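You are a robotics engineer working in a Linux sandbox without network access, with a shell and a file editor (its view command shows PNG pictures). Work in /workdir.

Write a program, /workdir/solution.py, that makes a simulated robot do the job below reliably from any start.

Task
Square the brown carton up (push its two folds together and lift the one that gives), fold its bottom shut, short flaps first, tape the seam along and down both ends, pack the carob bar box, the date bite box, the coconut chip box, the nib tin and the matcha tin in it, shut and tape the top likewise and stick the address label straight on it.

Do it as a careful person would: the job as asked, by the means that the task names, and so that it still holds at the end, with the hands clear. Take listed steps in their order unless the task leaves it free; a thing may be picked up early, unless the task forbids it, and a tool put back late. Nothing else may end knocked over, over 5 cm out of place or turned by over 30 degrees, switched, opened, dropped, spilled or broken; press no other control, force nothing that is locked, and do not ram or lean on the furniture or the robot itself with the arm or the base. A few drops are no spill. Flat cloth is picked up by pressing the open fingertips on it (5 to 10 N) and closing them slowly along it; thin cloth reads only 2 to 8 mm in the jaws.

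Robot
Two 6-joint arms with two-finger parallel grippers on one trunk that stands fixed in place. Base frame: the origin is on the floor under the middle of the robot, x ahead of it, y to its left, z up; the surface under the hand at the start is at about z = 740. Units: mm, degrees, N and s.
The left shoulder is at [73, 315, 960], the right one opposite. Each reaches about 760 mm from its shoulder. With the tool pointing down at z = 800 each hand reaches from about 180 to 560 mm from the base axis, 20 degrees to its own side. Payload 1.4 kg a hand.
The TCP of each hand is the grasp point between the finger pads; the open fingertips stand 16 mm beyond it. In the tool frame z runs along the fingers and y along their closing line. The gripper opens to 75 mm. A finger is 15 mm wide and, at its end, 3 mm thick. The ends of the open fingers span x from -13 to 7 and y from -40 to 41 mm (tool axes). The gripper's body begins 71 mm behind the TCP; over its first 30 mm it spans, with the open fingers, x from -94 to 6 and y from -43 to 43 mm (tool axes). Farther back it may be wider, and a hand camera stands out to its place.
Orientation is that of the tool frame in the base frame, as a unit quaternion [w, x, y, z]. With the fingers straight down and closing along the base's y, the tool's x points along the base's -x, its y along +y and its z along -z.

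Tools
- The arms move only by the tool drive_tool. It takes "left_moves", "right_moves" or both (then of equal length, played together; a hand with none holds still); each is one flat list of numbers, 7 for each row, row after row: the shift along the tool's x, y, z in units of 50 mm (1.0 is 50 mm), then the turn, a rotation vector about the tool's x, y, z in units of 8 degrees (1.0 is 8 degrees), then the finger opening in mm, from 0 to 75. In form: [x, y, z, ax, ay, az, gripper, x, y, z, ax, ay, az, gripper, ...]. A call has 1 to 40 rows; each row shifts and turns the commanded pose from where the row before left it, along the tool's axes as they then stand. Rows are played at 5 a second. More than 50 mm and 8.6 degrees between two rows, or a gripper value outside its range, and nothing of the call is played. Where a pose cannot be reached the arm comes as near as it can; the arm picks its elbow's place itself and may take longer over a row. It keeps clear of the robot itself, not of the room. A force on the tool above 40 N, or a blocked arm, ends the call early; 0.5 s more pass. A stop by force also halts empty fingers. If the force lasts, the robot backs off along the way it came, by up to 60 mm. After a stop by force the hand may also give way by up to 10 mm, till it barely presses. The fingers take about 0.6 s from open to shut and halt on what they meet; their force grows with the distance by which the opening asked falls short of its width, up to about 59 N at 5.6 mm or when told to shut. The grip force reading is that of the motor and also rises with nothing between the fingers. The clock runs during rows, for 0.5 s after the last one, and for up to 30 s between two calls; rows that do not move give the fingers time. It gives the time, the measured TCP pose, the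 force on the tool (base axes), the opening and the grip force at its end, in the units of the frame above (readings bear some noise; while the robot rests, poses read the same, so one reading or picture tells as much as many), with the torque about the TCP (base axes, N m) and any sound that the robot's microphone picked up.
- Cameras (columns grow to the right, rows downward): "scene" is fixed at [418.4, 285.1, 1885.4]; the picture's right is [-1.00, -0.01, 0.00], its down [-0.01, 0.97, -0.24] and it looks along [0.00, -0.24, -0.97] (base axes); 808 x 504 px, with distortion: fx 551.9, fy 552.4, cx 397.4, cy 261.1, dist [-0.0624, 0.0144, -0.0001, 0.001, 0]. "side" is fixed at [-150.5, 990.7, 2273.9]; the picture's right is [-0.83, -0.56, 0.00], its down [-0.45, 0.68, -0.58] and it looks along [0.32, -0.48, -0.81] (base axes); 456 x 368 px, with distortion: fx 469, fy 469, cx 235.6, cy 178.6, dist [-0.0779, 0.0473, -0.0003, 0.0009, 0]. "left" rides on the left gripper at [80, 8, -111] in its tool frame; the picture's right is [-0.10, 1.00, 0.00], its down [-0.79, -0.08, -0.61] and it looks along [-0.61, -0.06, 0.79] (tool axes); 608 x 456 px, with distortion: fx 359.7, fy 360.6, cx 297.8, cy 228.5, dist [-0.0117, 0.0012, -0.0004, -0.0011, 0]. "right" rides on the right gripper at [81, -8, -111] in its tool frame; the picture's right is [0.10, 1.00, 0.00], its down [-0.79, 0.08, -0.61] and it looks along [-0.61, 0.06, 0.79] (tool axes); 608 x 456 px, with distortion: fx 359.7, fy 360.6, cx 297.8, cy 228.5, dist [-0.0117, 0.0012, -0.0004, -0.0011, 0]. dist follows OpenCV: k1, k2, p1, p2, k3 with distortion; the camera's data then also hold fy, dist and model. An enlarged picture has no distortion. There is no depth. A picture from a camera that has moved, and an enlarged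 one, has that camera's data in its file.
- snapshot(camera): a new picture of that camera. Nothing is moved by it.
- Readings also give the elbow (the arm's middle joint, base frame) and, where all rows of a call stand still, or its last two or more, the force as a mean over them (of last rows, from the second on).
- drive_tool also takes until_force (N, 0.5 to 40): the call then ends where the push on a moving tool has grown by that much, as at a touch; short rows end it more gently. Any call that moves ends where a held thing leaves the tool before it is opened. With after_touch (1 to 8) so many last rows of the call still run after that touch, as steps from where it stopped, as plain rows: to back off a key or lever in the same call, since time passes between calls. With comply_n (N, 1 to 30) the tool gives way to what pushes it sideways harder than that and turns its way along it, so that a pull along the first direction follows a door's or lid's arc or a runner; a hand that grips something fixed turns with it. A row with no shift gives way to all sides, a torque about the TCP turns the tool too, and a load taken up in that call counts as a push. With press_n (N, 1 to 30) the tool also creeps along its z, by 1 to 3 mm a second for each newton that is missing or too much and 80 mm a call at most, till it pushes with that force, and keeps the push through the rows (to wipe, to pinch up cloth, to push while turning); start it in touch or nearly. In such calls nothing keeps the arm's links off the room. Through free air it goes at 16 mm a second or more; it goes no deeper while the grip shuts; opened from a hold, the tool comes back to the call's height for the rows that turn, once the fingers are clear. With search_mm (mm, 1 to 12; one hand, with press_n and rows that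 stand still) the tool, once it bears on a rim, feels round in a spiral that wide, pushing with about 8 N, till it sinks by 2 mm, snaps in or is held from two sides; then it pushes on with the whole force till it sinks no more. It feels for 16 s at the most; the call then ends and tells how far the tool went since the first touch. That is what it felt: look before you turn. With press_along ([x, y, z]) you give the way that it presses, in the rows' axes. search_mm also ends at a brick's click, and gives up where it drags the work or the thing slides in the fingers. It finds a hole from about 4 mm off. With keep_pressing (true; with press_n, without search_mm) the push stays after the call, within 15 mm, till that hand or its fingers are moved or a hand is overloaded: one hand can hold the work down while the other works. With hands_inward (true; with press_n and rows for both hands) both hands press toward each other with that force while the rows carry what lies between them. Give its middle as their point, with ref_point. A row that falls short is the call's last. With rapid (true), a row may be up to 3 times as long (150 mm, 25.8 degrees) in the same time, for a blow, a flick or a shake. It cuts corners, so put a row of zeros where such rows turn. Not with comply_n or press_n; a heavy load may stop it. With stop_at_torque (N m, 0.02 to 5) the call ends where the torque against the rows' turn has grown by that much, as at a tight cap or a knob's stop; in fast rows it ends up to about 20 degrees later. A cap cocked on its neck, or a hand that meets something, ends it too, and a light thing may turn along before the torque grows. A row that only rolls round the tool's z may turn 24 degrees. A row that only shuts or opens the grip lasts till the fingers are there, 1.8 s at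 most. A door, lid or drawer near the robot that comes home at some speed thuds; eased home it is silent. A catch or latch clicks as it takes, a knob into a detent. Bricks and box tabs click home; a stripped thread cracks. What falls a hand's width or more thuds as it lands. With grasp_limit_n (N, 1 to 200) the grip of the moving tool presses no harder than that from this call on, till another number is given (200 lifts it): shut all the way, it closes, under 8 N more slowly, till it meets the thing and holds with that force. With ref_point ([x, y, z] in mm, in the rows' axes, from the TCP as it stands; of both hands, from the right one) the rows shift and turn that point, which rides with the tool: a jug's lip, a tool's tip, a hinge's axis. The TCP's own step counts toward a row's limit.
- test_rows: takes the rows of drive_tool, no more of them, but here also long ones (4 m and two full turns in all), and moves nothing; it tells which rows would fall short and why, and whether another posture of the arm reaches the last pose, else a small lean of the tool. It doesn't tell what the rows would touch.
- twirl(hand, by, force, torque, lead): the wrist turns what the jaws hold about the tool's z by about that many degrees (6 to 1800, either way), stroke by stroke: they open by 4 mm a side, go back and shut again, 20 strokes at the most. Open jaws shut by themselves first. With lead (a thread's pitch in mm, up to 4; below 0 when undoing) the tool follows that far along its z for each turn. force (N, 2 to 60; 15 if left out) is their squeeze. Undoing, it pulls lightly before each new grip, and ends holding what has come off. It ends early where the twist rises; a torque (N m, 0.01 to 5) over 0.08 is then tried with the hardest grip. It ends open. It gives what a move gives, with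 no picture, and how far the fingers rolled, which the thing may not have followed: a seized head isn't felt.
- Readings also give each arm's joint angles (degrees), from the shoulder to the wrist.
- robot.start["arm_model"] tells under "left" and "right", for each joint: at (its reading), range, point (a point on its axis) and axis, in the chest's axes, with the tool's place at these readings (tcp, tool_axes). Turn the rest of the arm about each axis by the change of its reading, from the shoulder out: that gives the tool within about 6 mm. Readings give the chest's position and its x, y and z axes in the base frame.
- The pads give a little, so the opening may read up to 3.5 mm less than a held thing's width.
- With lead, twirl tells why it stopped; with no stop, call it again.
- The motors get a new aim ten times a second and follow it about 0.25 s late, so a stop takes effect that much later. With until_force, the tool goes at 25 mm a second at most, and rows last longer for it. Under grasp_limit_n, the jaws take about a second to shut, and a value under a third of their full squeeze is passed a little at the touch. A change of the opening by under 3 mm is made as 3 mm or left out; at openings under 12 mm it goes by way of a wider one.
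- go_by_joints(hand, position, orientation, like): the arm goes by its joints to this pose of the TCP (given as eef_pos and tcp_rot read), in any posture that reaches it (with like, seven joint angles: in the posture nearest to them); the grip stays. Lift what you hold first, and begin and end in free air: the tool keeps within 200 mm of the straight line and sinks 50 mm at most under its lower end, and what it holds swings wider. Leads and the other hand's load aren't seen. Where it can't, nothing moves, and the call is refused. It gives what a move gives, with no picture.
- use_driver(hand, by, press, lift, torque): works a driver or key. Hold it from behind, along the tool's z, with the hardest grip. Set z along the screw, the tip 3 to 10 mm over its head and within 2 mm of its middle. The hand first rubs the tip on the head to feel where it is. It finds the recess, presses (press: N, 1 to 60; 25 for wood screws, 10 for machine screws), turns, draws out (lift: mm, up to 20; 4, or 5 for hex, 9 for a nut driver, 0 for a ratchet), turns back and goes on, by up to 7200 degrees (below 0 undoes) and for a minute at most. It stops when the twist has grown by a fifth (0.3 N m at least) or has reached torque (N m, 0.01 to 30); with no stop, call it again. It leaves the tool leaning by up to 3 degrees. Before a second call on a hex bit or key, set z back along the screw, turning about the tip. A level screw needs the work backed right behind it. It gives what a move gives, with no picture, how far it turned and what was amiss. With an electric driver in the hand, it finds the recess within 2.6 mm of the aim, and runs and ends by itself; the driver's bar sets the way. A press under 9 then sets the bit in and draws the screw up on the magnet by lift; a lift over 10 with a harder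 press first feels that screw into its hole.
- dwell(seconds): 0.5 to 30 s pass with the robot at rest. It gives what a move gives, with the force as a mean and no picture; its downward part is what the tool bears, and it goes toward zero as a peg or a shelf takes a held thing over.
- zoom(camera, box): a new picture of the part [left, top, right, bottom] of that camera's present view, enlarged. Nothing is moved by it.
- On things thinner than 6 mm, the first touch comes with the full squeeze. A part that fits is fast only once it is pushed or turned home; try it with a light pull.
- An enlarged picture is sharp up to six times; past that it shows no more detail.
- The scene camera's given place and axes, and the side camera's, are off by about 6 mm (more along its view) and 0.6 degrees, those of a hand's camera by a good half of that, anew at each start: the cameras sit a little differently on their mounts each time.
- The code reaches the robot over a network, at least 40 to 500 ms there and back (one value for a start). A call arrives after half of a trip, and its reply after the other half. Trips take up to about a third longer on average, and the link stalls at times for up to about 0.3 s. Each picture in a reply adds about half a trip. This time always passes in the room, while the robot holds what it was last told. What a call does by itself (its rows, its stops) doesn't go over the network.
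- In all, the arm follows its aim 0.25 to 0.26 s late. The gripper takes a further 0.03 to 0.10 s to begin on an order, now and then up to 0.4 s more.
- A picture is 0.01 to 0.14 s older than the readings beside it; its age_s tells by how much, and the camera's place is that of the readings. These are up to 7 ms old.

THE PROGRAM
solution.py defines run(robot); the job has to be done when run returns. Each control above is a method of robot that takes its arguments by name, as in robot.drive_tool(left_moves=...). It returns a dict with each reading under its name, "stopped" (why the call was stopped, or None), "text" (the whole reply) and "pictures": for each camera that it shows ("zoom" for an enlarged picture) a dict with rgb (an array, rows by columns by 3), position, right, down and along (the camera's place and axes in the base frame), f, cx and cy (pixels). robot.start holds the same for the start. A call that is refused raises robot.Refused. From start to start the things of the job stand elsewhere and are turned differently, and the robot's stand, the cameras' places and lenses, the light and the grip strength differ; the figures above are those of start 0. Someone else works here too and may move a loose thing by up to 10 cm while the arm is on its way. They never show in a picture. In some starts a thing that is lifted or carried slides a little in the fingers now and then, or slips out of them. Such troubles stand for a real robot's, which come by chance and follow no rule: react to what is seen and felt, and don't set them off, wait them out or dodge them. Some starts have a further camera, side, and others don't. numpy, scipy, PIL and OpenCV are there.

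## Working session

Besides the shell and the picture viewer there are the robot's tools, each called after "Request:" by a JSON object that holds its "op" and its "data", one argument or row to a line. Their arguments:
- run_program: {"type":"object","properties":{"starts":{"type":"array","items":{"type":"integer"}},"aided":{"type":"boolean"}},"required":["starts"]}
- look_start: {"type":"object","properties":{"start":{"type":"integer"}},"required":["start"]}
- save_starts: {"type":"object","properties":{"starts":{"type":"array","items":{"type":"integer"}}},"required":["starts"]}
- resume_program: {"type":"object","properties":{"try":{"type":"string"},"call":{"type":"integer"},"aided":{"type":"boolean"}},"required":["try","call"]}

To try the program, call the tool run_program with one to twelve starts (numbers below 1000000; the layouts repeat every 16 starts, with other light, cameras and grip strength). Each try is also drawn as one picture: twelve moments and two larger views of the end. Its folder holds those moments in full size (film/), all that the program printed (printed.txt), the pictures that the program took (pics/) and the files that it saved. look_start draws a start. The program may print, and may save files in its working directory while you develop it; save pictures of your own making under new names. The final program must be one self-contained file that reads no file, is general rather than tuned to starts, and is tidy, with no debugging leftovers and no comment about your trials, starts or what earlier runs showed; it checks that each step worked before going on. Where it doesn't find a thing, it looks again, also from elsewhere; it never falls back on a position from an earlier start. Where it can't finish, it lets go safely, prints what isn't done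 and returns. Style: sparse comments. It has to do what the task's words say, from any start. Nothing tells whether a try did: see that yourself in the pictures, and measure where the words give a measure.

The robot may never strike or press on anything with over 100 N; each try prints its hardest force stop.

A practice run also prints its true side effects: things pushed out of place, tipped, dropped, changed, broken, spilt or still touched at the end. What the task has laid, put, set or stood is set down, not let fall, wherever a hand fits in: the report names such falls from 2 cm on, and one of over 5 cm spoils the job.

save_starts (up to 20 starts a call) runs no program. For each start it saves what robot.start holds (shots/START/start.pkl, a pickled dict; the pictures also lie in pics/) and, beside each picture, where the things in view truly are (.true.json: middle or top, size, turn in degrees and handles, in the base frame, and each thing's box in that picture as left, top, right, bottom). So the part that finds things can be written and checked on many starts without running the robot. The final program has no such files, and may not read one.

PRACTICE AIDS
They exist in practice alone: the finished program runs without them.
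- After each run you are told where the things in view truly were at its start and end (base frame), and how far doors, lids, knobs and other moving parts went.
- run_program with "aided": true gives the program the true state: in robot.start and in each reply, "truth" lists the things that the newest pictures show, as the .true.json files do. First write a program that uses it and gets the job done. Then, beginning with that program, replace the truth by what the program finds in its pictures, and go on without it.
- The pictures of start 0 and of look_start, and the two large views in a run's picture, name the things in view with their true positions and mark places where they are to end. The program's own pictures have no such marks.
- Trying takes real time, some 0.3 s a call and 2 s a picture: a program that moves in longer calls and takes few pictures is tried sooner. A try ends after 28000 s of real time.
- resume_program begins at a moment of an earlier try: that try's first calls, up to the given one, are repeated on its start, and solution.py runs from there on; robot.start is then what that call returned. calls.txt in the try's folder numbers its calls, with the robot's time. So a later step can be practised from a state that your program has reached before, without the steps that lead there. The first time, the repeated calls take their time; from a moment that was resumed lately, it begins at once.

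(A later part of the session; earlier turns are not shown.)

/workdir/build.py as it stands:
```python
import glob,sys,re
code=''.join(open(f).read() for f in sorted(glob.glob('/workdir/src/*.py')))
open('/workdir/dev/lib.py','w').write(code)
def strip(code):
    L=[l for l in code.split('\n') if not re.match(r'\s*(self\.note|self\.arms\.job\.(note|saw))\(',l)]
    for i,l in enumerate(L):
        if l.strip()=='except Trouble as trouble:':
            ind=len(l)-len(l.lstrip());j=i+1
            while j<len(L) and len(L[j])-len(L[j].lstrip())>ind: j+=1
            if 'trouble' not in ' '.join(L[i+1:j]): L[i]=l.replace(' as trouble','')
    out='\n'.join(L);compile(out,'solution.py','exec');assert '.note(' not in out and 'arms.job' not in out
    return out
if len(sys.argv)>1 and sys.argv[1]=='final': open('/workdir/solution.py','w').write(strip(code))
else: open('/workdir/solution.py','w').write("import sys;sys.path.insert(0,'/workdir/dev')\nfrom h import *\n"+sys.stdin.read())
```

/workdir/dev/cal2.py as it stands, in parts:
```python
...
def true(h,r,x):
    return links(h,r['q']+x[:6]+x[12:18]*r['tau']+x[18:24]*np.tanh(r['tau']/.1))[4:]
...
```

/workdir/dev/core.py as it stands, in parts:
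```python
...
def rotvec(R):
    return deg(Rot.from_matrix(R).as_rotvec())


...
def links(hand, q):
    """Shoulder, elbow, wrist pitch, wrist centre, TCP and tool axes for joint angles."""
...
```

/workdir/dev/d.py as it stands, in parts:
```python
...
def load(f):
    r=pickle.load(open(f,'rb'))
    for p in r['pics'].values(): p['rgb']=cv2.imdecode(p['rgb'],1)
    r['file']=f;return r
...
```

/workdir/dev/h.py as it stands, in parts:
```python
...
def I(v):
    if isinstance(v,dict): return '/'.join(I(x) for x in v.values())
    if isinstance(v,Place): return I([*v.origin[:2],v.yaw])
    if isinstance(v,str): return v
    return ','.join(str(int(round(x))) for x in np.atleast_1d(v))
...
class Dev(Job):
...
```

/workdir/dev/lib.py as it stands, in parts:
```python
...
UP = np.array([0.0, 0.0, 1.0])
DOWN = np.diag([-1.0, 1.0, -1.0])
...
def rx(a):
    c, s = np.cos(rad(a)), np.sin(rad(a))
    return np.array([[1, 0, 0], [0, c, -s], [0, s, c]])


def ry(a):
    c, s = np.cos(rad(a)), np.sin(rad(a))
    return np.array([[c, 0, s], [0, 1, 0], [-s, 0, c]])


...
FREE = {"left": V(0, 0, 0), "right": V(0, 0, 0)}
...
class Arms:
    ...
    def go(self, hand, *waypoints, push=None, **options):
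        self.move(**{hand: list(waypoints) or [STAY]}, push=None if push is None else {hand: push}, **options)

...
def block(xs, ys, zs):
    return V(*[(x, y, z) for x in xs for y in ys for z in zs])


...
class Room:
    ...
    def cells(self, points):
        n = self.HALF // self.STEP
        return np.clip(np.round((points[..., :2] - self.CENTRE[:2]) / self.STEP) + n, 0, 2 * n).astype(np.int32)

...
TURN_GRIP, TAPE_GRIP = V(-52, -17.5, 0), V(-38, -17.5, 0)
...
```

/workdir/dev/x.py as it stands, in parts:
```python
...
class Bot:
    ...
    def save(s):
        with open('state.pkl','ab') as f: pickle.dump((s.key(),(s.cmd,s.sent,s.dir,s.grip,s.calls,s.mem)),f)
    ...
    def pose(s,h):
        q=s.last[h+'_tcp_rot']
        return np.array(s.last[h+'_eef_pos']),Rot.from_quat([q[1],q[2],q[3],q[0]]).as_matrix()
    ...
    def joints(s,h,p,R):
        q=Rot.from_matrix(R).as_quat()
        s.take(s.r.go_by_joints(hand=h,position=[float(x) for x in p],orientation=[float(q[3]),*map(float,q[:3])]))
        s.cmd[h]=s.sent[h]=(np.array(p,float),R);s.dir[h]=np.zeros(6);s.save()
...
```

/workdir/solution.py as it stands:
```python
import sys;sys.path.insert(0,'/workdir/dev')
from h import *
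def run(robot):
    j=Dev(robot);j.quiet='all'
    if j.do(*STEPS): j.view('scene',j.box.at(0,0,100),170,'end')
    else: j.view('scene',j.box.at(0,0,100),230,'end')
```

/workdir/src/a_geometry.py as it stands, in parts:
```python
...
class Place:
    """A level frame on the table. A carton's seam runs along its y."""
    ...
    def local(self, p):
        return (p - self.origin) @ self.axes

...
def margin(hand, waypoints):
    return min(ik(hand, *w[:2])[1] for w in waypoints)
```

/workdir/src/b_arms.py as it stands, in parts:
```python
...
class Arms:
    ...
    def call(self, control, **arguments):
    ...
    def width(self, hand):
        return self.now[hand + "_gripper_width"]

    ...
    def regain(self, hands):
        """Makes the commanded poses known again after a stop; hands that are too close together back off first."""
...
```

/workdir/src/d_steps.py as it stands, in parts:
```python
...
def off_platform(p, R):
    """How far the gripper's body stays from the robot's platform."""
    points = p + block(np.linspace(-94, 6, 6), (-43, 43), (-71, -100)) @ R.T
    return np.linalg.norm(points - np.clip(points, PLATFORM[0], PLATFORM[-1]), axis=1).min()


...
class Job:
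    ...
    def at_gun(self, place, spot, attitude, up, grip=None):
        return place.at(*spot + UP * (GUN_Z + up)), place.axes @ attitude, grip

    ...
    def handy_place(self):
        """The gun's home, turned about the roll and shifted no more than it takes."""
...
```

```bash
cd /workdir; cat dev/d.py; grep -v "shove\|fold \|roll \|saw \(date\|coco\|nib\|matcha\|carob\)" runs/167_start78/log.txt | cut -c1-170 | tail -48; echo; grep -v "shove\|fold \|roll \|saw \(date\|coco\|nib\|matcha\|carob\)" runs/167_start91/log.txt | cut -c1-170 | tail -36
```

```text
"""offline data helpers"""
import sys;sys.path.insert(0,'/workdir/dev')
from h import *
def load(f):
    r=pickle.load(open(f,'rb'))
    for p in r['pics'].values(): p['rgb']=cv2.imdecode(p['rgb'],1)
    r['file']=f;return r
def sheet(ims,cols,w,out='/workdir/pics/m.png',names=None):
    ims=[cv2.resize(i,(w,round(i.shape[0]*w/i.shape[1])),interpolation=cv2.INTER_AREA) for i in ims];h=max(i.shape[0] for i in ims)
    W=np.zeros((-(-len(ims)//cols)*h,cols*w,3),np.uint8)
    for k,i in enumerate(ims):
        W[k//cols*h:k//cols*h+i.shape[0],k%cols*w:k%cols*w+w]=i
        if names: cv2.putText(W,str(names[k]),(k%cols*w+3,k//cols*h+13),0,.45,(255,255,0),1,cv2.LINE_AA)
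    Image.fromarray(W).save(out)
def true_flat(T):
    """precise flat pose from all listed parts"""
    M={'brown carton':(0,0),'front top flap':(89,0),'front bottom flap':(-89,0),'back wall':(0,-150),'back top flap':(89,-150),'back bottom flap':(-89,-150),
       'left wall':(0,35.2),'left top flap':(85,35.2),'left bottom flap':(-85,35.2),'right wall':(0,-185),'right top flap':(85,-185),'right bottom flap':(-85,-185)}
    ks=[k for k in M if k in T];A=np.array([complex(*M[k]) for k in ks]);B=np.array([complex(*T[k]['centre'][:2]) for k in ks])
    r=np.sum((B-B.mean())*np.conj(A-A.mean()));r/=abs(r);o=B.mean()-r*A.mean()
    return Place(o.real,o.imag,deg(np.angle(r)))
def draw(img,c,segs,col=(0,255,0)):
    for a,b in segs:
        P=np.linspace(a,b,12)
        if ((P-c['position'])@c['along']).min()<20: continue
        cv2.polylines(img,[np.round(project(c,P)*8).astype(np.int32)],False,col,1,cv2.LINE_AA,3)
    return img
def ortho(c,F,z,xr,yr,k,step=20):
    y,x=np.meshgrid(np.arange(yr[1],yr[0],-1/k),np.arange(xr[1],xr[0],-1/k))
    P=np.stack([x,y,0*x+z],-1)@F.axes.T+F.origin
    uv=project(c,P).astype(np.float32);im=cv2.remap(c['rgb'],uv[...,0],uv[...,1],cv2.INTER_CUBIC)
    for v in range(yr[0],yr[1],step): u=min(im.shape[1]-1,int((yr[1]-v)*k));cv2.putText(im,str(v),(u-10,10),0,.35,(255,255,255));im[12:20,u]=255
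    for v in range(xr[0],xr[1],step): u=min(im.shape[0]-1,int((xr[1]-v)*k));cv2.putText(im,str(v),(12,u+4),0,.35,(255,255,255));im[u,:10]=255
    return im
def true_view(c,r):
    """camera data shifted so that the flat carton lies at its true place"""
    F=true_flat(r['truth']);v=View(c);W=FLAT_ENDS@F.axes.T+F.origin;o=F.origin
    def model(n): return (W-o)@rz(n[2]).T*(1+n[3]/100)+o+V(n[0],n[1],0)
    n=np.zeros(4);n=n+Match(v,model,FLAT_WIDTHS,n,60).best(grid((30,1),(30,1),(1.5,.5),(0,1)),2)
    for _ in range(2): n=n+Match(v,model,FLAT_WIDTHS,n,10).refine(V(20,20,2,2),n,(3,2,1.5,1.5))
    return n,o

def reload(f):
    r=pickle.load(open(f,'rb'));w=r['view'];rgb=cv2.imdecode(r['rgb'],1)
    v=View(dict(rgb=rgb,position=w['position'],right=w['axes'][:,0],down=w['axes'][:,1],along=w['axes'][:,2],f=w['focal'][0],fy=w['focal'][1],cx=w['centre'][0],cy=w['centre'][1],dist=w['dist']))
    v.open=np.unpackbits(r['open'])[:v.open.size].reshape(v.open.shape).astype(np.float32);v.clear*=v.open;return v,r

def overlay(v,r,found=None):
    f=found or r['found'];im=v.rgb.copy()
    so=Solid(v,lying,f[0],[f[1]]) if len(f)==2 else Solid(v,lambda s,*a:standing(r['top'],s,a),f[0],[f[1],*f[2]])
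    F,E,_=so.placed(so.n)
    for e in v.project(E[unhidden(v.position,E.mean(1),F)]): cv2.line(im,*np.round(e).astype(int).tolist(),(0,255,0),1,cv2.LINE_AA)
    return im,so
#476 ## hardest press of base, trunk or arm so far: 45 N
#478 ## hardest press of base, trunk or arm so far: 45 N
#479 saw tape gun hand -110,-668,-31 0.82 err -1,8,-4
#480 STOP stopped in row 17 (right hand): the arm was blocked; the commanded pose is now the measured one
#480 ## the right forearm leant on something, up to 84 N
#480 ## hardest press of base, trunk or arm so far: 45 N
#481 FAILED grasp_gun stopped in row 17 (right hand): the arm was blocked; the commanded pose is now the measure
#482 ## hardest press of base, trunk or arm so far: 45 N
#482 !! reach right -4 -131,-657,1014 -119,32,55,92,73,-87
#483 STOP stopped in row 4 (right hand): the arm was blocked; the commanded pose is now the measured one
#483 ## the right forearm leant on something, up to 13 N
#483 ## hardest press of base, trunk or arm so far: 45 N
#485 ## the right forearm leant on something, up to 4 N
#485 ## hardest press of base, trunk or arm so far: 45 N
#488 MISSED tape gun scene -93,-719,-42 0.25 err 16,-43,-15
#489 MISSED tape gun scene -91,-720,-42 0.25
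#490 MISSED tape gun side -112,-668,-32 0.46
#491 ## hardest press of base, trunk or arm so far: 45 N
#493 ## hardest press of base, trunk or arm so far: 45 N
#494 saw tape gun hand -110,-668,-31 0.82 err -1,8,-4
#495 STOP stopped in row 17 (right hand): the force on the tool passed its limit at 60 N (the readings are from after the stop); the commanded pose is now the measured on
#495 ## the right forearm leant on something, up to 17 N
#495 ## hardest press of base, trunk or arm so far: 45 N
#496 FAILED grasp_gun stopped in row 17 (right hand): the force on the tool passed its limit at 60 N (the readin
#497 ## hardest press of base, trunk or arm so far: 45 N
#497 !! reach right -4 -132,-656,1014 -119,31,55,92,73,-87
#498 STOP stopped in row 4 (right hand): the arm was blocked; the commanded pose is now the measured one
#498 ## the right forearm leant on something, up to 14 N
#498 ## hardest press of base, trunk or arm so far: 45 N
#500 ## the right forearm leant on something, up to 4 N
#500 ## hardest press of base, trunk or arm so far: 45 N
#503 MISSED tape gun scene -98,-713,-41 0.25 err 11,-37,-14
#504 MISSED tape gun scene -46,-757,-41 0.25
#505 MISSED tape gun side -112,-668,-32 0.46
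#506 ## hardest press of base, trunk or arm so far: 45 N
#508 ## hardest press of base, trunk or arm so far: 45 N
#509 saw tape gun hand -110,-668,-31 0.82 err -1,8,-4
#510 ## the right forearm leant on something, up to 26 N
#510 ## hardest press of base, trunk or arm so far: 45 N
#511 STOP stopped in row 4 (right hand): the arm was blocked; the commanded pose is now the measured one
#511 ## the right forearm leant on something, up to 45 N
#511 ## hardest press of base, trunk or arm so far: 45 N
#512 FAILED grasp_gun stopped in row 4 (right hand): the arm was blocked; the commanded pose is now the measured
#513 ## hardest press of base, trunk or arm so far: 45 N
#514 ## the right forearm leant on something, up to 9 N
#514 ## hardest press of base, trunk or arm so far: 45 N
#515 ## hardest press of base, trunk or arm so far: 45 N
#517 FAILED END the tape gun could not be picked up ['tape', 'take_gun']

#516 MISSED tape gun scene -4,-500,-62 0.46 err 11,17,-29
#517 MISSED tape gun scene -4,-499,-62 0.46 err 11,18,-29
#518 MISSED tape gun side 80,-479,8 0.18 err 95,38,41
#522 saw tape gun hand -6,-526,-34 0.81 err 9,-9,-1
#524 ## right hand out of reach, approached as far as the arm can: row 3 (row 3: the arm would meet the robot's body; short by 15.0 mm and 0.0 degrees)
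#526 ## right hand out of reach, approached as far as the arm can: row 1 (row 1: the arm would meet the robot's body; short by 18.0 mm and 0.0 degrees)
#529 saw below right -1,-526,-35 0.70 err 5,0,0
#530 ## right hand out of reach, approached as far as the arm can: row 1 (row 1: the arm would meet the robot's body; short by 8.0 mm and 0.0 degrees)
#532 ## right hand out of reach, approached as far as the arm can: row 1 (row 1: the arm would meet the robot's body; short by 9.0 mm and 1.0 degrees)
#534 handle 0
#534 FAILED grasp_gun the right hand missed the handle
#540 MISSED tape gun scene -4,-499,-62 0.46 err 12,18,-29
#541 MISSED tape gun scene -4,-499,-62 0.46 err 12,18,-29
#542 MISSED tape gun side 80,-481,7 0.18 err 96,36,40
#546 saw tape gun hand -7,-524,-33 0.77 err 9,-7,0
#548 ## right hand out of reach, approached as far as the arm can: row 3 (row 3: the arm would meet the robot's body; short by 19.0 mm and 0.0 degrees)
#550 ## right hand out of reach, approached as far as the arm can: row 1 (row 1: the arm would meet the robot's body; short by 21.0 mm and 1.0 degrees)
#553 saw below right -2,-525,-34 0.69 err 5,-1,-1
#554 ## right hand out of reach, approached as far as the arm can: row 1 (row 1: the arm would meet the robot's body; short by 8.0 mm and 1.0 degrees)
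#556 ## right hand out of reach, approached as far as the arm can: row 1 (row 1: the arm would meet the robot's body; short by 10.0 mm and 1.0 degrees)
#558 handle 0
#558 FAILED grasp_gun the right hand missed the handle
#564 MISSED tape gun scene -4,-500,-62 0.46 err 11,17,-29
#565 MISSED tape gun scene -4,-500,-62 0.46 err 11,17,-29
#566 MISSED tape gun side 79,-480,7 0.18 err 94,37,40
#570 saw tape gun hand -7,-524,-33 0.77 err 8,-7,0
#572 ## right hand out of reach, approached as far as the arm can: row 3 (row 3: the arm would meet the robot's body; short by 21.0 mm and 0.0 degrees)
#574 ## right hand out of reach, approached as far as the arm can: row 1 (row 1: the arm would meet the robot's body; short by 24.0 mm and 1.0 degrees)
#575 FAILED grasp_gun a pose was out of reach
#581 MISSED tape gun scene -4,-500,-62 0.46 err 11,17,-29
#582 MISSED tape gun scene -4,-500,-62 0.47 err 11,17,-29
#583 MISSED tape gun side 79,-479,9 0.18 err 94,38,42
#587 saw tape gun hand -10,-518,-34 0.76 err 5,-1,-1
#589 ## right hand out of reach, approached as far as the arm can: row 2 (row 2: the arm would meet the robot's body; short by 26.0 mm and 0.0 degrees)
#590 FAILED grasp_gun a pose was out of reach
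#595 FAILED END the tape gun could not be picked up ['tape', 'take_gun']
```

View /workdir/runs/167_start78/film.png

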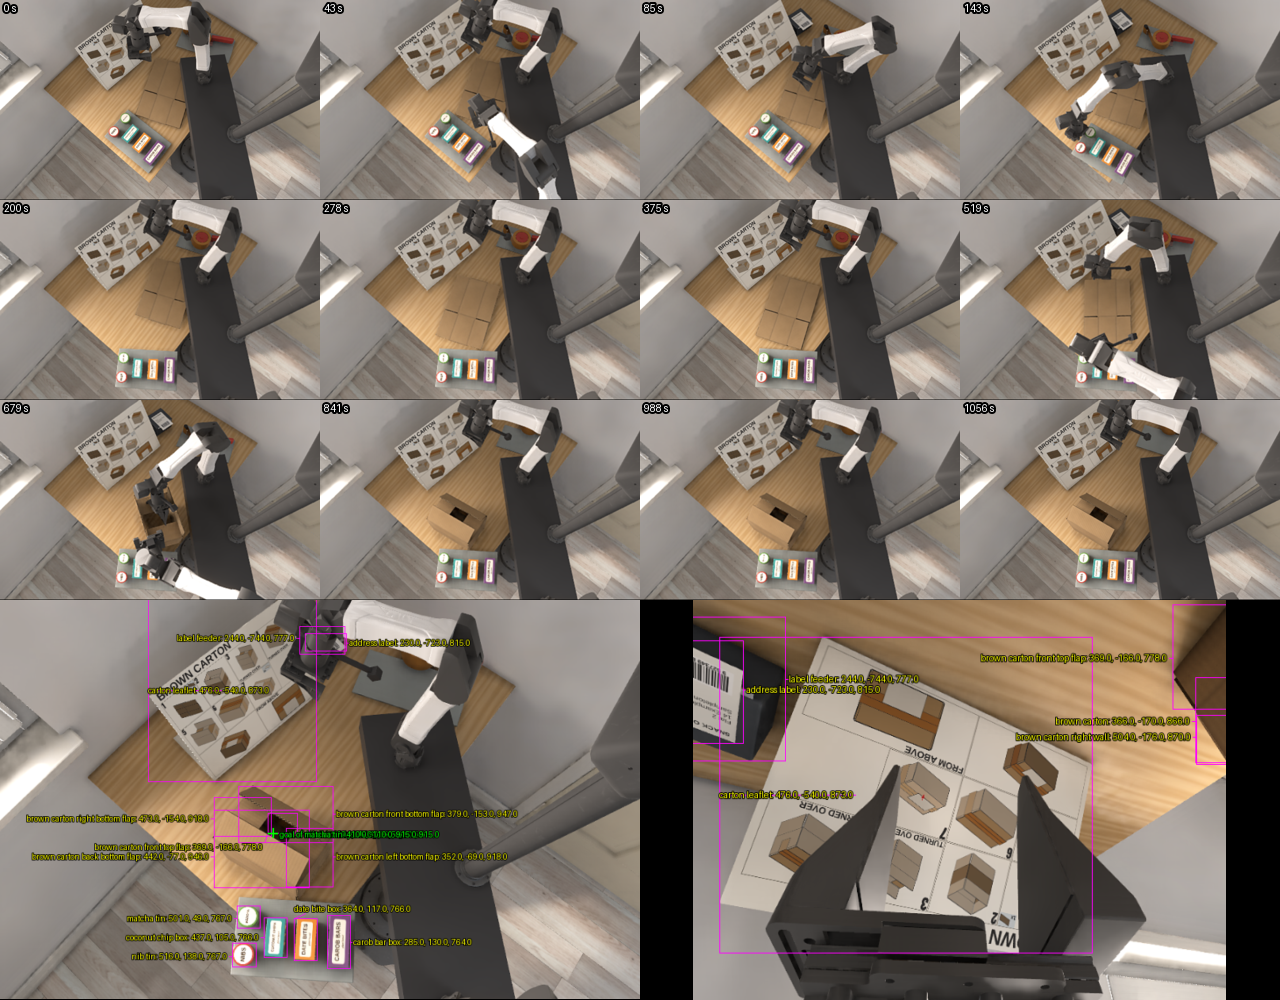

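```bash
cd /workdir; for s in 78 91 75 94 110; do echo == $s; grep  "gun\|STOP\|leant\|places\|build right\|handle\|reach" runs/167_start$s/log.txt | grep -v hardest | cut -c1-135 | head -24; done
```

```text
== 78
#63 build right 10 -1,0,0,1,-3,0,4,6,-4,0,-2,0,7,-4,-8,0,0,0
#63 build right 10 -1,0,0,1,-3,0,4,6,-4,0,-2,0,7,-4,-8,0,0,0
#214 ## right hand out of reach, approached as far as the arm can: row 4 (row 4: the arm would meet the robot's body; short by 9.0 mm a
#216 ## right hand out of reach, approached as far as the arm can: row 1 (row 1: the arm would meet the robot's body; short by 12.0 mm 
#226 build right 10 -1,1,0,1,-3,0,4,7,-3,0,-2,0,6,-3,-4,0,0,0
#226 build right 10 -1,0,0,1,-3,0,4,7,-3,0,-2,0,6,-3,-4,0,0,0
#230 MISSED tape gun scene -16,-616,53 0.51 err 18,-34,70
#231 MISSED tape gun scene -16,-616,53 0.51 err 18,-34,70
#232 MISSED tape gun side -298,-740,66 0.26 err -264,-158,83
#236 saw tape gun hand -35,-581,-19 0.87 err -1,1,-2
#237 MISSED tape gun scene -32,-557,-50 0.50 err 2,25,-33
#238 MISSED tape gun scene -31,-557,-51 0.50 err 3,25,-34
#239 MISSED tape gun side -50,-608,0 0.31 err -16,-26,17
#243 saw tape gun hand -34,-578,-19 0.87 err 0,4,-2
#257 places 325,-100,13 419,-102,53 264,418,1020 264,-418,1020
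#323 !! reach right -5 342,-248,1036 3,6,85,93,63,-99
#338 !! reach right -3 335,-216,1039 10,5,85,91,63,-92
#371 !! reach left -4 457,-33,1034 32,55,15,82,66,7
#401 !! reach left -7 455,-36,1042 32,54,15,83,66,8
#407 MISSED tape gun scene -31,-556,-52 0.50 err 3,26,-35
#408 MISSED tape gun scene -31,-556,-51 0.50 err 3,26,-34
#409 MISSED tape gun side -14,-603,4 0.27 err 20,-21,21
#413 saw tape gun hand -34,-578,-19 0.87 err 0,4,-2
#419 handle 22
== 91
#63 build right 8 0,0,3,-9,-2,-2,-27,-14,10,0,-1,0,-4,3,0,0,0,0
#63 build right 10 0,0,2,-8,-2,-2,-29,-15,7,0,-1,0,-5,3,2,0,0,0
#262 build right 10 0,0,2,-7,-2,-2,-29,-14,6,0,-1,0,-5,2,4,0,0,0
#262 build right 10 0,0,2,-7,-2,-2,-29,-14,6,0,-1,0,-5,2,4,0,0,0
#266 MISSED tape gun scene 48,-501,-148 0.49 err 63,16,65
#267 MISSED tape gun scene 49,-501,-148 0.49 err 64,16,65
#268 MISSED tape gun side 25,-602,57 0.30 err 40,-85,-90
#272 saw tape gun hand -9,-521,-34 0.88 err 6,-4,-1
#273 MISSED tape gun scene -4,-499,-62 0.46 err 11,18,-29
#274 MISSED tape gun scene -4,-499,-62 0.47 err 11,18,-29
#275 MISSED tape gun side 80,-480,7 0.18 err 95,37,40
#279 saw tape gun hand -9,-518,-34 0.84 err 6,-1,-1
#293 places 325,-100,13 428,-90,53 264,418,1020 163,-423,1020
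#372 !! reach right -5 342,-246,1036 4,6,85,93,63,-99
#387 !! reach right -3 335,-215,1039 10,5,85,91,63,-92
#420 !! reach left -7 472,-12,1035 29,55,15,83,64,4
#452 !! reach left -9 469,-17,1042 29,54,15,84,64,5
#458 MISSED tape gun scene -4,-499,-62 0.47 err 11,18,-29
#459 MISSED tape gun scene -4,-499,-62 0.47 err 11,18,-29
#460 MISSED tape gun side 79,-474,7 0.18 err 94,43,40
#464 saw tape gun hand -6,-525,-34 0.79 err 9,-8,-1
#466 ## right hand out of reach, approached as far as the arm can: row 3 (row 3: the arm would meet the robot's body; short by 16.0 mm 
#468 ## right hand out of reach, approached as far as the arm can: row 1 (row 1: the arm would meet the robot's body; short by 20.0 mm 
#472 ## right hand out of reach, approached as far as the arm can: row 1 (row 1: the arm would meet the robot's body; short by 9.0 mm a
== 75
#65 build right 10 0,0,2,-8,-2,-2,-27,-4,6,0,-1,0,2,0,-4,0,0,0
#65 build right 10 0,0,2,-8,-2,-2,-28,-4,6,0,-1,0,2,0,-4,0,0,0
#262 build right 10 -1,-1,1,-6,-2,-3,-29,-1,3,0,-1,0,1,0,-2,0,0,0
#262 build right 10 -1,-1,1,-6,-2,-3,-29,-1,3,0,-1,0,1,0,-2,0,0,0
#266 MISSED tape gun scene -11,-503,-35 0.59 err 2,2,-1
#267 MISSED tape gun scene -11,-503,-35 0.59 err 2,2,-1
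#268 MISSED tape gun side 46,-586,63 0.29 err 59,-81,-83
#272 saw tape gun hand -9,-509,-34 0.86 err 4,-4,0
#273 MISSED tape gun scene -12,-503,-35 0.59 err 1,2,-1
#274 MISSED tape gun scene -11,-503,-35 0.59 err 2,2,-1
#275 MISSED tape gun side 96,-432,-76 0.19 err 109,73,-42
#279 saw tape gun hand -10,-503,-34 0.77 err 3,2,0
#293 places 325,-100,13 428,-90,53 211,480,1020 264,-418,1020
#352 !! reach right -5 341,-247,1036 3,6,85,93,63,-99
#367 !! reach right -3 335,-215,1039 10,5,86,91,63,-92
#400 !! reach left -1 465,-4,1035 28,49,27,78,65,5
#427 !! reach left -3 462,-9,1042 29,52,18,83,65,6
#433 MISSED tape gun scene -12,-503,-35 0.59 err 1,2,-1
#434 MISSED tape gun scene -11,-503,-35 0.59 err 2,2,-1
#435 MISSED tape gun side 96,-433,-76 0.19 err 109,72,-42
#439 saw tape gun hand -11,-503,-34 0.78 err 2,2,0
#441 ## right hand out of reach, approached as far as the arm can: row 2 (row 2: the arm would meet the robot's body; short by 17.0 mm 
#443 ## right hand out of reach, approached as far as the arm can: row 1 (row 1: the arm would meet the robot's body; short by 21.0 mm 
#447 ## right hand out of reach, approached as far as the arm can: row 1 (row 1: the arm would meet the robot's body; short by 9.0 mm a
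== 94
#47 ## right hand out of reach, approached as far as the arm can: row 14 (row 14: the arm would meet the robot's body; short by 2.0 mm 
#64 build right 10 0,0,1,1,-3,0,18,-2,-2,0,-1,0,4,1,-6,0,0,0
#64 build right 10 0,0,1,1,-3,0,19,-2,-1,0,-1,0,4,1,-5,0,0,0
#222 build right 10 0,1,0,2,-3,0,18,-2,-5,0,-2,0,4,1,-2,0,0,0
#222 build right 10 0,1,0,2,-3,0,18,-2,-5,0,-2,0,4,1,-2,0,0,0
#226 saw tape gun scene -20,-584,-18 0.85 err 1,1,-1
#227 saw tape gun scene -20,-585,-18 0.84 err 1,0,-1
#241 places 310,-103,13 404,-129,53 140,521,1020 163,-423,1020
#315 ## right hand out of reach, approached as far as the arm can: row 1 (row 1: the arm can't take that pose from this posture; short 
#322 !! reach right -3 348,-237,1036 5,7,84,91,63,-95
#338 !! reach right -1 342,-205,1039 12,6,84,89,63,-88
#371 !! reach left -4 448,-54,1035 35,55,15,81,68,12
#398 !! reach left -7 445,-58,1042 35,54,15,81,68,12
#404 saw tape gun scene -20,-585,-18 0.84 err 1,0,-1
#410 handle 22
#412 !! reach left -2 354,-95,1029 55,49,23,84,98,17
#481 saw tape gun scene -17,-580,-18 0.84 err 1,1,0
#525 !! reach left -13 303,-139,971 61,61,15,91,86,-16
#532 !! reach left -10 303,-139,961 61,62,15,90,86,-16
#545 !! reach left -13 303,-139,971 61,61,15,91,86,-16
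#552 !! reach left -10 303,-139,961 61,62,15,90,86,-16
#565 !! reach left -13 303,-139,971 61,61,15,91,86,-16
#572 !! reach left -10 303,-139,961 61,62,15,90,86,-16
#585 !! reach left -13 303,-139,971 61,61,15,91,86,-16
== 110
#62 build right 10 0,1,0,2,-3,0,-6,-8,-4,0,-2,0,2,1,-3,0,0,0
#62 build right 10 0,1,0,2,-3,0,-7,-9,-5,0,-2,0,2,1,-3,0,0,0
#244 build right 10 0,1,0,2,-3,0,-6,-9,-3,0,-1,0,2,2,0,0,0,0
#244 build right 10 0,1,0,2,-3,0,-6,-9,-2,0,-1,0,2,2,0,0,0,0
#248 saw tape gun scene -44,-594,-17 0.73 err -1,-3,0
#249 saw tape gun scene -43,-594,-17 0.73 err 0,-3,0
#250 MISSED tape gun side -171,-852,74 0.29 err -128,-261,-89
#254 saw tape gun hand -37,-598,-18 0.85 err 6,-7,-1
#255 saw tape gun scene -43,-593,-17 0.75 err 0,-2,0
#257 places 310,-103,13 413,-126,53 290,349,1020 229,-398,1020
#336 !! reach right -6 334,-254,1036 2,5,87,94,63,-101
#351 !! reach right -3 327,-223,1039 9,3,87,91,63,-94
#384 !! reach left -3 450,-41,1035 33,55,15,82,67,10
#412 !! reach left -5 447,-47,1042 34,54,15,82,67,10
#418 saw tape gun scene -43,-593,-17 0.76 err 0,-2,0
#424 handle 22
#492 saw tape gun scene -37,-590,-18 0.70 err 0,-2,-1
#493 saw tape gun scene -37,-590,-18 0.70 err 0,-2,-1
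#494 MISSED tape gun side 27,-623,2 0.25 err 64,-35,19
#498 saw tape gun hand -31,-593,-19 0.85 err 6,-5,-2
#542 !! reach left -10 314,-127,971 59,60,15,91,86,-17
#549 !! reach left -7 314,-127,961 59,61,15,90,86,-17
#562 !! reach left -10 314,-127,971 59,60,15,91,86,-17
#569 !! reach left -7 314,-127,961 59,61,15,90,86,-17
```

```bash
cd /workdir; awk -F'[# ]' '$2>=413 && $2<=470' runs/167_start78/log.txt | grep -v "hardest\|MISSED" | cut -c1-175; echo; awk -F'[# ]' '$2>=439' runs/167_start75/log.txt | grep "gun\|STOP\|leant\|handle\|right hand out\|FAILED" | grep -v "hardest\|MISSED"| cut -c1-175 | head -30; python - <<'E'
import numpy as np,pickle,glob
for s in (27,43,59,30,46,62,11,14):
    try: d=pickle.load(open(f'shots/{s}/start.pkl','rb'))
    except Exception as e: print(s,e);continue
    import json
    T={t['name']:t for f in glob.glob(f'shots/{s}/pics/*.true.json') for t in (lambda j:j if isinstance(j,list) else j.get('things',j.get('truth')))(json.load(open(f)))}
    print(s,{k:np.round(p['position']).tolist() for k,p in d['pictures'].items() if k in('scene','side')},[(k,T[k]['centre'],T[k]['yaw']) for k in T if 'gun' in k])
E
```

```text
#413 saw tape gun hand -34,-578,-19 0.87 err 0,4,-2
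#417 saw below right -38,-577,-18 0.79 err -4,1,0
#419 handle 22
#421 STOP stopped in row 4 (right hand): the held thing left the tool; the commanded pose is now the measured one
#422 FAILED lift_gun stopped in row 4 (right hand): the held thing left the tool; the commanded pose is now the
#434 saw tape gun hand -109,-666,-31 0.78 err 0,10,-4
#435 STOP stopped in row 17 (right hand): the force on the tool passed its limit at 78 N (the readings are from after the stop); the commanded pose is now the measured on
#435 ## the right forearm leant on something, up to 14 N
#436 FAILED grasp_gun stopped in row 17 (right hand): the force on the tool passed its limit at 78 N (the readin
#437 !! reach right -4 -134,-652,1014 -120,31,55,92,73,-88
#438 STOP stopped in row 5 (right hand): the arm was blocked; the commanded pose is now the measured one
#438 ## the right forearm leant on something, up to 17 N
#449 saw tape gun hand -110,-668,-31 0.82 err -1,8,-4
#450 ## the right forearm leant on something, up to 30 N
#451 STOP stopped in row 5 (right hand): the arm was blocked (forearm on something outside); the commanded pose is now the measured one
#451 ## the right forearm leant on something, up to 46 N
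#452 FAILED grasp_gun stopped in row 5 (right hand): the arm was blocked (forearm on something outside); the com
#453 !! reach right 2 -137,-667,1014 -120,29,60,86,71,-95
#464 saw tape gun hand -110,-668,-31 0.83 err -1,8,-4
#465 STOP stopped in row 17 (right hand): the arm was blocked; the commanded pose is now the measured one
#465 ## the right forearm leant on something, up to 67 N
#466 FAILED grasp_gun stopped in row 17 (right hand): the arm was blocked; the commanded pose is now the measure
#467 !! reach right -3 -134,-655,1014 -119,31,56,91,73,-88
#468 STOP stopped in row 7 (right hand): the force on the tool passed its limit at 40 N (the readings are from after the stop); the commanded pose is now the measured one
#468 ## the right forearm leant on something, up to 40 N
#470 ## the right forearm leant on something, up to 13 N

#439 saw tape gun hand -11,-503,-34 0.78 err 2,2,0
#441 ## right hand out of reach, approached as far as the arm can: row 2 (row 2: the arm would meet the robot's body; short by 17.0 mm and 0.0 degrees)
#443 ## right hand out of reach, approached as far as the arm can: row 1 (row 1: the arm would meet the robot's body; short by 21.0 mm and 0.0 degrees)
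#447 ## right hand out of reach, approached as far as the arm can: row 1 (row 1: the arm would meet the robot's body; short by 9.0 mm and 1.0 degrees)
#449 ## right hand out of reach, approached as far as the arm can: row 1 (row 1: the arm would meet the robot's body; short by 10.0 mm and 1.0 degrees)
#451 handle 0
#451 FAILED grasp_gun the right hand missed the handle
#463 saw tape gun hand -10,-504,-33 0.79 err 2,1,1
#465 ## right hand out of reach, approached as far as the arm can: row 2 (row 2: the arm would meet the robot's body; short by 22.0 mm and 0.0 degrees)
#467 ## right hand out of reach, approached as far as the arm can: row 1 (row 1: the arm would meet the robot's body; short by 23.0 mm and 1.0 degrees)
#468 FAILED grasp_gun a pose was out of reach
#480 saw tape gun hand -8,-507,-34 0.80 err 4,-2,0
#485 ## right hand out of reach, approached as far as the arm can: row 1 (row 1: the arm would meet the robot's body; short by 7.0 mm and 0.0 degrees)
#487 ## right hand out of reach, approached as far as the arm can: row 1 (row 1: the arm would meet the robot's body; short by 5.0 mm and 0.0 degrees)
#489 handle 0
#489 FAILED grasp_gun the right hand missed the handle
#501 saw tape gun hand -8,-506,-33 0.78 err 4,0,1
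#503 ## right hand out of reach, approached as far as the arm can: row 3 (row 3: the arm would meet the robot's body; short by 7.0 mm and 0.0 degrees)
#507 ## right hand out of reach, approached as far as the arm can: row 4 (row 4: the arm would meet the robot's body; short by 6.0 mm and 0.0 degrees)
#513 ## right hand out of reach, approached as far as the arm can: row 15 (row 15: the arm would meet the robot's body; short by 7.0 mm and 0.0 degrees)
#515 ## right hand out of reach, approached as far as the arm can: row 1 (row 1: the arm would meet the robot's body; short by 8.0 mm and 0.0 degrees)
#517 handle 22
#523 STOP stopped in row 1 (right hand): the force on the tool passed its limit at 61 N (the readings are from after the stop); the commanded pose is now the measured one
#524 FAILED lay_gun stopped in row 1 (right hand): the force on the tool passed its limit at 61 N (the reading
#536 saw tape gun hand -22,-522,-10 0.81 err 4,-2,-1
#542 handle 22
#614 saw tape gun hand -26,-514,-9 0.87 err 1,1,-1
#835 saw tape gun hand -25,-514,-9 0.87 err 2,1,-1
#841 handle 22
#915 saw tape gun hand -24,-507,-8 0.87 err 1,0,0
27 {'scene': [478.0, -42.0, 2219.0], 'side': [655.0, 688.0, 1156.0]} []
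43 {'scene': [200.0, 94.0, 1853.0], 'side': [750.0, 948.0, 1429.0]} [('red tape gun', [-7.0, -503.0, 777.0], -34.0)]
59 {'scene': [311.0, -24.0, 1879.0], 'side': [828.0, 598.0, 1107.0]} []
30 {'scene': [388.0, 121.0, 1868.0], 'side': [894.0, 528.0, 1210.0]} []
46 {'scene': [328.0, -62.0, 2276.0], 'side': [896.0, 513.0, 1244.0]} []
62 {'scene': [68.0, -45.0, 1899.0], 'side': [895.0, 554.0, 1140.0]} []
11 {'scene': [122.0, -94.0, 1878.0], 'side': [879.0, 922.0, 1335.0]} []
14 {'scene': [249.0, 93.0, 1885.0], 'side': [846.0, 527.0, 1303.0]} []
```

```bash
cd /workdir; cp -r src src_old10; python build.py <<'E'
def run(robot):
    j=Dev(robot);j.quiet='all';a=j.arms
    j.gun=Place(-8,-520,-34)
    goal=j.handy_place();print('home',j.gun_home,'goal',goal)
    def rows(ws):
        out=[];p0,R0=a.sent['right']
        for w in ws:
            p,R=links('right',a.build['right'].joints(*w[:2]))[4:]
            out+=np.r_[R0.T@(p-p0)/50,rotvec(R0.T@R)/8,60].tolist();p0,R0=p,R
        return out
    n=0
    for place in (j.gun,goal):
      for lean in (0,10,18,26):
        line=[]
        for pitch in (30,18,6,-6,-16):
            hand=rx(lean)@ry(-pitch)@DOWN
            ws=[j.at_gun(place,TURN_GRIP,hand,u) for u in (120,45,0)]
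            t=a.call('test_rows',right_moves=rows(ws))['text']
            if n<2: print(repr(t[:700]))
            n+=1
            line.append('p%d:%s|o%d|m%d'%(pitch,','.join(x+':'+y for x,y in re.findall(r'row (\d+):[^;]*; short by (\d+)',t)) or 'ok',off_platform(*ws[-1][:2]),margin('right',ws)))
        print(place,'lean',lean,' '.join(line))
    print(repr(t[:700]))
E
```

```text
(no output)
```

Request:
{"op": "resume_program", "data": {
  "try": "167_start91",
  "call": 464,
  "aided": true
}}

```text
start 91: the program ran to its end; ended at 926 s after 40 calls; force stops 0; side effects: goods board was pushed out of place; picture: runs/168_start91/film.png
truly, at the start (base frame, mm): brown carton middle [265.0, -236.0, 742.0], turned -156.0 degrees; carob bar box middle [357.0, 47.0, 764.0], turned -134.0 degrees; brown carton inside top [247.0, -195.0, 818.0], turned -156.0 degrees; date bite box middle [414.0, -9.0, 766.0], turned -134.0 degrees; coconut chip box middle [468.0, -62.0, 766.0], turned -134.0 degrees; nib tin middle [551.0, -80.0, 767.0], turned -134.0 degrees; matcha tin middle [488.0, -144.0, 767.0], turned -134.0 degrees; address label middle [206.0, -633.0, 815.0], turned -132.0 degrees; brown carton back top flap middle [164.0, -378.0, 751.0], turned to 0.0 degrees (shut 90.0, open 0.0); brown carton front top flap middle [301.0, -317.0, 742.0], turned to 0.0 degrees (shut 90.0, open 0.0); brown carton left top flap middle [331.0, -300.0, 748.0], turned to 0.0 degrees (shut 90.0, open 0.0); brown carton back wall middle [128.0, -297.0, 751.0], turned to 178.0 degrees (shut 90.0, open 0.0); brown carton left wall middle [297.0, -222.0, 748.0], turned to 2.0 degrees (shut 90.0, open 0.0); carton leaflet middle [492.0, -499.0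, 873.0], turned -137.0 degrees; label feeder middle [225.0, -650.0, 777.0], turned -132.0 degrees; brown carton back bottom flap middle [92.0, -215.0, 751.0], turned to 0.0 degrees (shut 90.0, open 0.0)
truly, at the end (base frame, mm): brown carton middle [387.0, -128.0, 866.0], turned -37.0 degrees; carob bar box middle [315.0, 173.0, 764.0], turned -102.0 degrees; brown carton inside top [431.0, -69.0, 915.0], turned -37.0 degrees; date bite box middle [393.0, 156.0, 766.0], turned -102.0 degrees; coconut chip box middle [466.0, 140.0, 766.0], turned -102.0 degrees; nib tin middle [546.0, 168.0, 767.0], turned -103.0 degrees; matcha tin middle [525.0, 82.0, 767.0], turned -101.0 degrees; address label middle [206.0, -633.0, 815.0], turned -132.0 degrees; red tape gun middle [-7.0, -503.0, 777.0], turned -33.0 degrees; tape gun board middle [-2.0, -499.0, 744.0], turned -133.0 degrees; label feeder middle [225.0, -650.0, 777.0], turned -132.0 degrees; carton leaflet middle [492.0, -499.0, 873.0], turned -137.0 degrees; brown carton front bottom flap middle [400.0, -110.0, 946.0], turned to 44.1 degrees (shut 90.0, open 0.0); snack board middle [422.0, 150.0, 744.0], turned -102.0 degrees; brown carton front top flap middle [390.0, -124.0, 778.0], turned to 0.3 degrees (shut 90.0, open 0.0); brown carton left bottom flap middle [374.0, -28.0, 918.0], turned to 88.5 degrees (shut 90.0, open 0.0)
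truly, parts that move: brown carton back top flap turns from 90 (shut) to 0 (open) degrees: 0 at the start, -2.5 to 7.6 on the way, 1.3 at the end; brown carton front top flap turns from 90 (shut) to 0 (open) degrees: 0 at the start, -2.1 to 5.5 on the way, 0.3 at the end; brown carton left top flap turns from 90 (shut) to 0 (open) degrees: 0 at the start, -0.1 to 2.8 on the way, 1.3 at the end; brown carton back wall turns from 90 (shut) to 0 (open) degrees: 178 at the start, 45 to 178 on the way, 92.4 at the end; brown carton left wall turns from 90 (shut) to 0 (open) degrees: 2 at the start, 2 to 135 on the way, 87.6 at the end; brown carton back bottom flap turns from 90 (shut) to 0 (open) degrees: 0 at the start, -30.7 to 90.3 on the way, 52.8 at the end; brown carton left bottom flap turns from 90 (shut) to 0 (open) degrees: 0 at the start, 0 to 101.9 on the way, 88.5 at the end; brown carton front bottom flap turns from 90 (shut) to 0 (open) degrees: 0 at the start, -11.2 to 89.1 on the way, 44.1 at the end
resumed at 464 err 1.3
home -9,-518,-34 goal -11,-529,-18
"right hand would fall short: row 2, 3 (row 2: the arm would meet the robot's body; short by 32.0 mm and 0.0 degrees; no clear posture reaches the last pose from here; it does with the tool turned by [27.0, 5.0, 12.0] degrees about the base axes)"
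"right hand would fall short: row 2, 3 (row 2: the arm would meet the robot's body; short by 37.0 mm and 0.0 degrees; no clear posture reaches the last pose from here; it does with the tool turned by [29.0, 5.0, 7.0] degrees about the base axes)"
-8,-520,-34 lean 0 p30:2:32|o2|m16 p18:2:37|o14|m25 p6:2:48|o22|m31 p-6:2:44|o30|m31 p-16:ok|o37|m29
-8,-520,-34 lean 10 p30:2:14|o15|m17 p18:2:13|o24|m21 p6:2:37|o32|m22 p-6:2:33|o41|m22 p-16:2:27|o48|m21
-8,-520,-34 lean 18 p30:3:38|o23|m12 p18:3:4|o32|m14 p6:2:27|o41|m15 p-6:2:24|o50|m15 p-16:ok|o57|m14
-8,-520,-34 lean 26 p30:ok|o31|m5 p18:ok|o41|m6 p6:ok|o51|m7 p-6:ok|o60|m7 p-16:ok|o66|m7
-11,-529,-18 lean 0 p30:3:29|o35|m5 p18:ok|o38|m14 p6:ok|o43|m23 p-6:ok|o48|m31 p-16:ok|o52|m33
-11,-529,-18 lean 10 p30:ok|o46|m8 p18:ok|o50|m16 p6:ok|o55|m20 p-6:ok|o60|m22 p-16:ok|o64|m23
-11,-529,-18 lean 18 p30:ok|o55|m5 p18:ok|o60|m9 p6:ok|o66|m12 p-6:ok|o71|m15 p-16:ok|o74|m16
-11,-529,-18 lean 26 p30:1:21|o65|m-1 p18:ok|o70|m2 p6:ok|o77|m5 p-6:ok|o82|m7 p-16:ok|o85|m8
'every row is in reach'
```

```bash
cd /workdir; grep -B4 -A4 "FAILED lift_gun" runs/132_start45/log.txt | cut -c1-120; sed -n 419,434p runs/167_start78/calls.txt | tr '\n' ';'; cd dev; python - <<'E'
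from d import *
import json
def states(run):
    out=[]
    with open(run+'/state2.pkl','rb') as fh:
        try:
            while 1: out.append(pickle.load(fh))
        except EOFError: pass
    return out
for k,v in states('../runs/167_start78'):
    j,a,e=pickle.loads(v)
    if 419<=a['calls']<=428: print(a['calls'],I(k[4:]),a['grip']['right'])
for run in sorted(glob.glob('../runs/16[27]*')):
    S=states(run);j=pickle.loads(S[-1][1])[0]
    room=pickle.load(open('/workdir/rooms/%s.pkl'%j['tag'],'rb'))[0]
    if room is None or not j.get('gun_home'): continue
    tray=j.get('tray_home') or j['tray']
    ys=np.arange(500,1300,3);xs=np.arange(-100,350,10)
    P=tray.origin+block(xs,-ys,[0])@tray.axes.T
    L=room.beyond[tuple(room.cells(P).T[::-1])].reshape(len(xs),-1).mean(0)
    g=-tray.local(j['gun_home'].origin)[1]
    print(run[-11:],int(run.split('start')[1])%16,'tray',tray,'edge',[int(ys[(L>t).argmax()]) if (L>t).any() else None for t in(.05,.15,.3,.5)],'gun',int(g))
E
```

```text
#494 saw tape gun scene 459,-474,36 0.86 err -2,2,-1
#498 saw below right 457,-478,36 0.78 err -2,-4,0
#500 handle 22
#502 STOP stopped in row 4 (right hand): the held thing left the tool; the commanded pose is now the measured one
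#503 FAILED lift_gun stopped in row 4 (right hand): the held thing left the tool; the commanded pose is now the
#509 saw tape gun scene 444,-525,37 0.86 err -1,2,0
#510 STOP stopped in row 18 (right hand): the arm was blocked; the commanded pose is now the measured one
#510 ## the right forearm leant on something, up to 21 N
#511 FAILED lift_gun stopped in row 18 (right hand): the arm was blocked; the commanded pose is now the measure
#513 STOP stopped in row 6 (right hand): the arm was blocked; the commanded pose is now the measured one
#513 ## the right forearm leant on something, up to 17 N
#518 saw tape gun scene 444,-525,37 0.86 err -1,2,0
#519 STOP stopped in row 18 (right hand): the arm was blocked; the commanded pose is now the measured one
#519 ## the right forearm leant on something, up to 26 N
#520 FAILED lift_gun stopped in row 18 (right hand): the arm was blocked; the commanded pose is now the measure
#522 STOP stopped in row 6 (right hand): the arm was blocked; the commanded pose is now the measured one
#522 ## the right forearm leant on something, up to 19 N
#527 saw tape gun scene 444,-525,37 0.86 err -1,2,0
#528 STOP stopped in row 17 (right hand): the arm was blocked; the commanded pose is now the measured one
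#528 ## the right forearm leant on something, up to 21 N
#529 FAILED lift_gun stopped in row 17 (right hand): the arm was blocked; the commanded pose is now the measure
#531 ## the right forearm leant on something, up to 4 N
#535 saw tape gun scene 444,-525,37 0.86 err -1,2,0
#536 STOP stopped in row 18 (right hand): the arm was blocked; the commanded pose is now the measured one
#536 ## the right forearm leant on something, up to 32 N
#537 FAILED lift_gun stopped in row 18 (right hand): the arm was blocked; the commanded pose is now the measure
#539 STOP stopped in row 6 (right hand): the arm was blocked; the commanded pose is now the measured one
#539 ## the right forearm leant on something, up to 12 N
#544 saw tape gun scene 444,-525,37 0.86 err -1,2,0
#545 STOP stopped in row 18 (right hand): the arm was blocked; the commanded pose is now the measured one
#545 ## the right forearm leant on something, up to 21 N
#546 FAILED lift_gun stopped in row 18 (right hand): the arm was blocked; the commanded pose is now the measure
#548 STOP stopped in row 5 (right hand): the arm was blocked; the commanded pose is now the measured one
#548 ## the right forearm leant on something, up to 10 N
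#553 saw tape gun scene 444,-525,37 0.86 err -1,2,0
#554 STOP stopped in row 18 (right hand): the arm was blocked; the commanded pose is now the measured one
#554 ## the right forearm leant on something, up to 22 N
#555 FAILED lift_gun stopped in row 18 (right hand): the arm was blocked; the commanded pose is now the measure
#557 STOP stopped in row 4 (right hand): the arm was blocked; the commanded pose is now the measured one
#557 ## the right forearm leant on something, up to 11 N
#561 FAILED END the tape gun could not be picked up ['tape', 'take_gun']
419 819.8 s drive_tool;420 821.7 s drive_tool;421 823.6 s drive_tool;422 824.6 s go_by_joints;423 826.1 s drive_tool;424 828.2 s drive_tool;425 833.6 s drive_tool;426 834.5 s go_by_joints;427 835.5 s go_by_joints;428 835.7 s zoom;429 838.4 s zoom;430 841.4 s zoom;431 848.9 s drive_tool;432 849.2 s snapshot;433 852.5 s drive_tool;434 853.5 s go_by_joints;Traceback (most recent call last):
  File "<stdin>", line 12, in <module>
KeyError: 'calls'
```

```bash
cd /workdir/dev; cat >> d.py <<'E'

def states(run):
    out=[]
    with open(run+'/state2.pkl','rb') as fh:
        try:
            while 1: out.append(pickle.load(fh))
        except EOFError: pass
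    return out
E
python - <<'E'
from d import *
for run in sorted(glob.glob('../runs/16[27]*')):
    S=states(run);j=pickle.loads(S[-1][1])[0]
    room=pickle.load(open('/workdir/rooms/%s.pkl'%j['tag'],'rb'))[0]
    if room is None or not j.get('gun_home'): continue
    tray=j.get('tray_home') or j['tray']
    ys=np.arange(500,1300,3);xs=np.arange(-100,350,10)
    P=tray.origin+block(xs,-ys,[0])@tray.axes.T
    L=room.beyond[tuple(room.cells(P).T[::-1])].reshape(len(xs),-1).mean(0)
    g=-tray.local(j['gun_home'].origin)[1]
    ext=(room.inland[tuple(room.cells(P).T[::-1])].reshape(len(xs),-1)>0).any(0)
    print(run[-11:],int(run.split('start')[1])%16,'tray',tray,'edge',[int(ys[(L>t).argmax()]) if (L>t).any() else None for t in(.05,.15,.3,.5)],'hull',ys[ext][-1],'gun',int(g))
E
cd ..; python build.py <<'E'
def run(robot):
    j=Dev(robot);j.quiet='all';a=j.arms
    def show(n):
        r=robot.snapshot(camera='right');r2=robot.snapshot(camera='scene');r3=robot.snapshot(camera='side')
        T=[t for x in (r,r2,r3) for t in x['truth'] if t['name']=='red tape gun']
        print(n,[(I(t['centre']),t['yaw'],t.get('tilt')) for t in T[:1]],I(a.now['right_eef_pos']),a.width('right'))
        Image.fromarray(r['pictures']['right']['rgb']).save(n+'.png')
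    show('a');a.regain(['right']);show('b')
    p,R=a.pose('right');a.go('right',(p,R,30),push=FREE['right'],speed=99,spin=20,hold=3);show('c')
    back=p-55*R[:,2]+15*UP;a.go('right',(back,R,None),speed=15);show('d')
E
```

```text
162_start48 0 tray 444,291,1 edge [896, 899, 902, 905] hull 908 gun 659
162_start49 1 tray 396,303,-1 edge [884, 887, 887, 890] hull 884 gun 634
162_start50 2 tray 476,379,-1 edge [884, 884, 890, 890] hull 893 gun 699
162_start51 3 tray 495,351,-7 edge [791, 851, 860, 869] hull 890 gun 651
162_start53 5 tray 331,290,4 edge [878, 884, 890, 896] hull 896 gun 647
162_start54 6 tray 401,346,1 edge [875, 878, 878, 881] hull 884 gun 686
162_start55 7 tray 421,240,7 edge [890, 893, 902, 911] hull 926 gun 676
162_start56 8 tray 442,266,5 edge [None, None, None, None] hull 782 gun 680
162_start57 9 tray 430,257,-1 edge [899, 899, 902, 902] hull 902 gun 711
162_start58 10 tray 335,263,4 edge [896, 899, 905, 911] hull 917 gun 644
162_start61 13 tray 451,224,3 edge [863, 866, 872, 875] hull 881 gun 674
162_start63 15 tray 438,245,-3 edge [917, 926, 941, 962] hull 1007 gun 584
67_start110 14 tray 414,-41,-44 edge [920, 920, 923, 968] hull 1130 gun 714
167_start66 2 tray 486,356,-1 edge [887, 887, 890, None] hull 884 gun 698
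167_start68 4 tray 439,230,-4 edge [884, 887, 893, 899] hull 902 gun 716
167_start75 11 tray 430,-36,-45 edge [872, 878, 962, 1043] hull 764 gun 641
167_start76 12 tray 327,235,2 edge [920, 920, 923, 923] hull 920 gun 743
167_start78 14 tray 427,-34,-45 edge [929, 932, 935, 971] hull 614 gun 711
167_start91 11 tray 427,-48,-45 edge [611, 626, None, None] hull 572 gun 631
167_start94 14 tray 437,-35,-44 edge [914, 914, 917, 935] hull 521 gun 712
```

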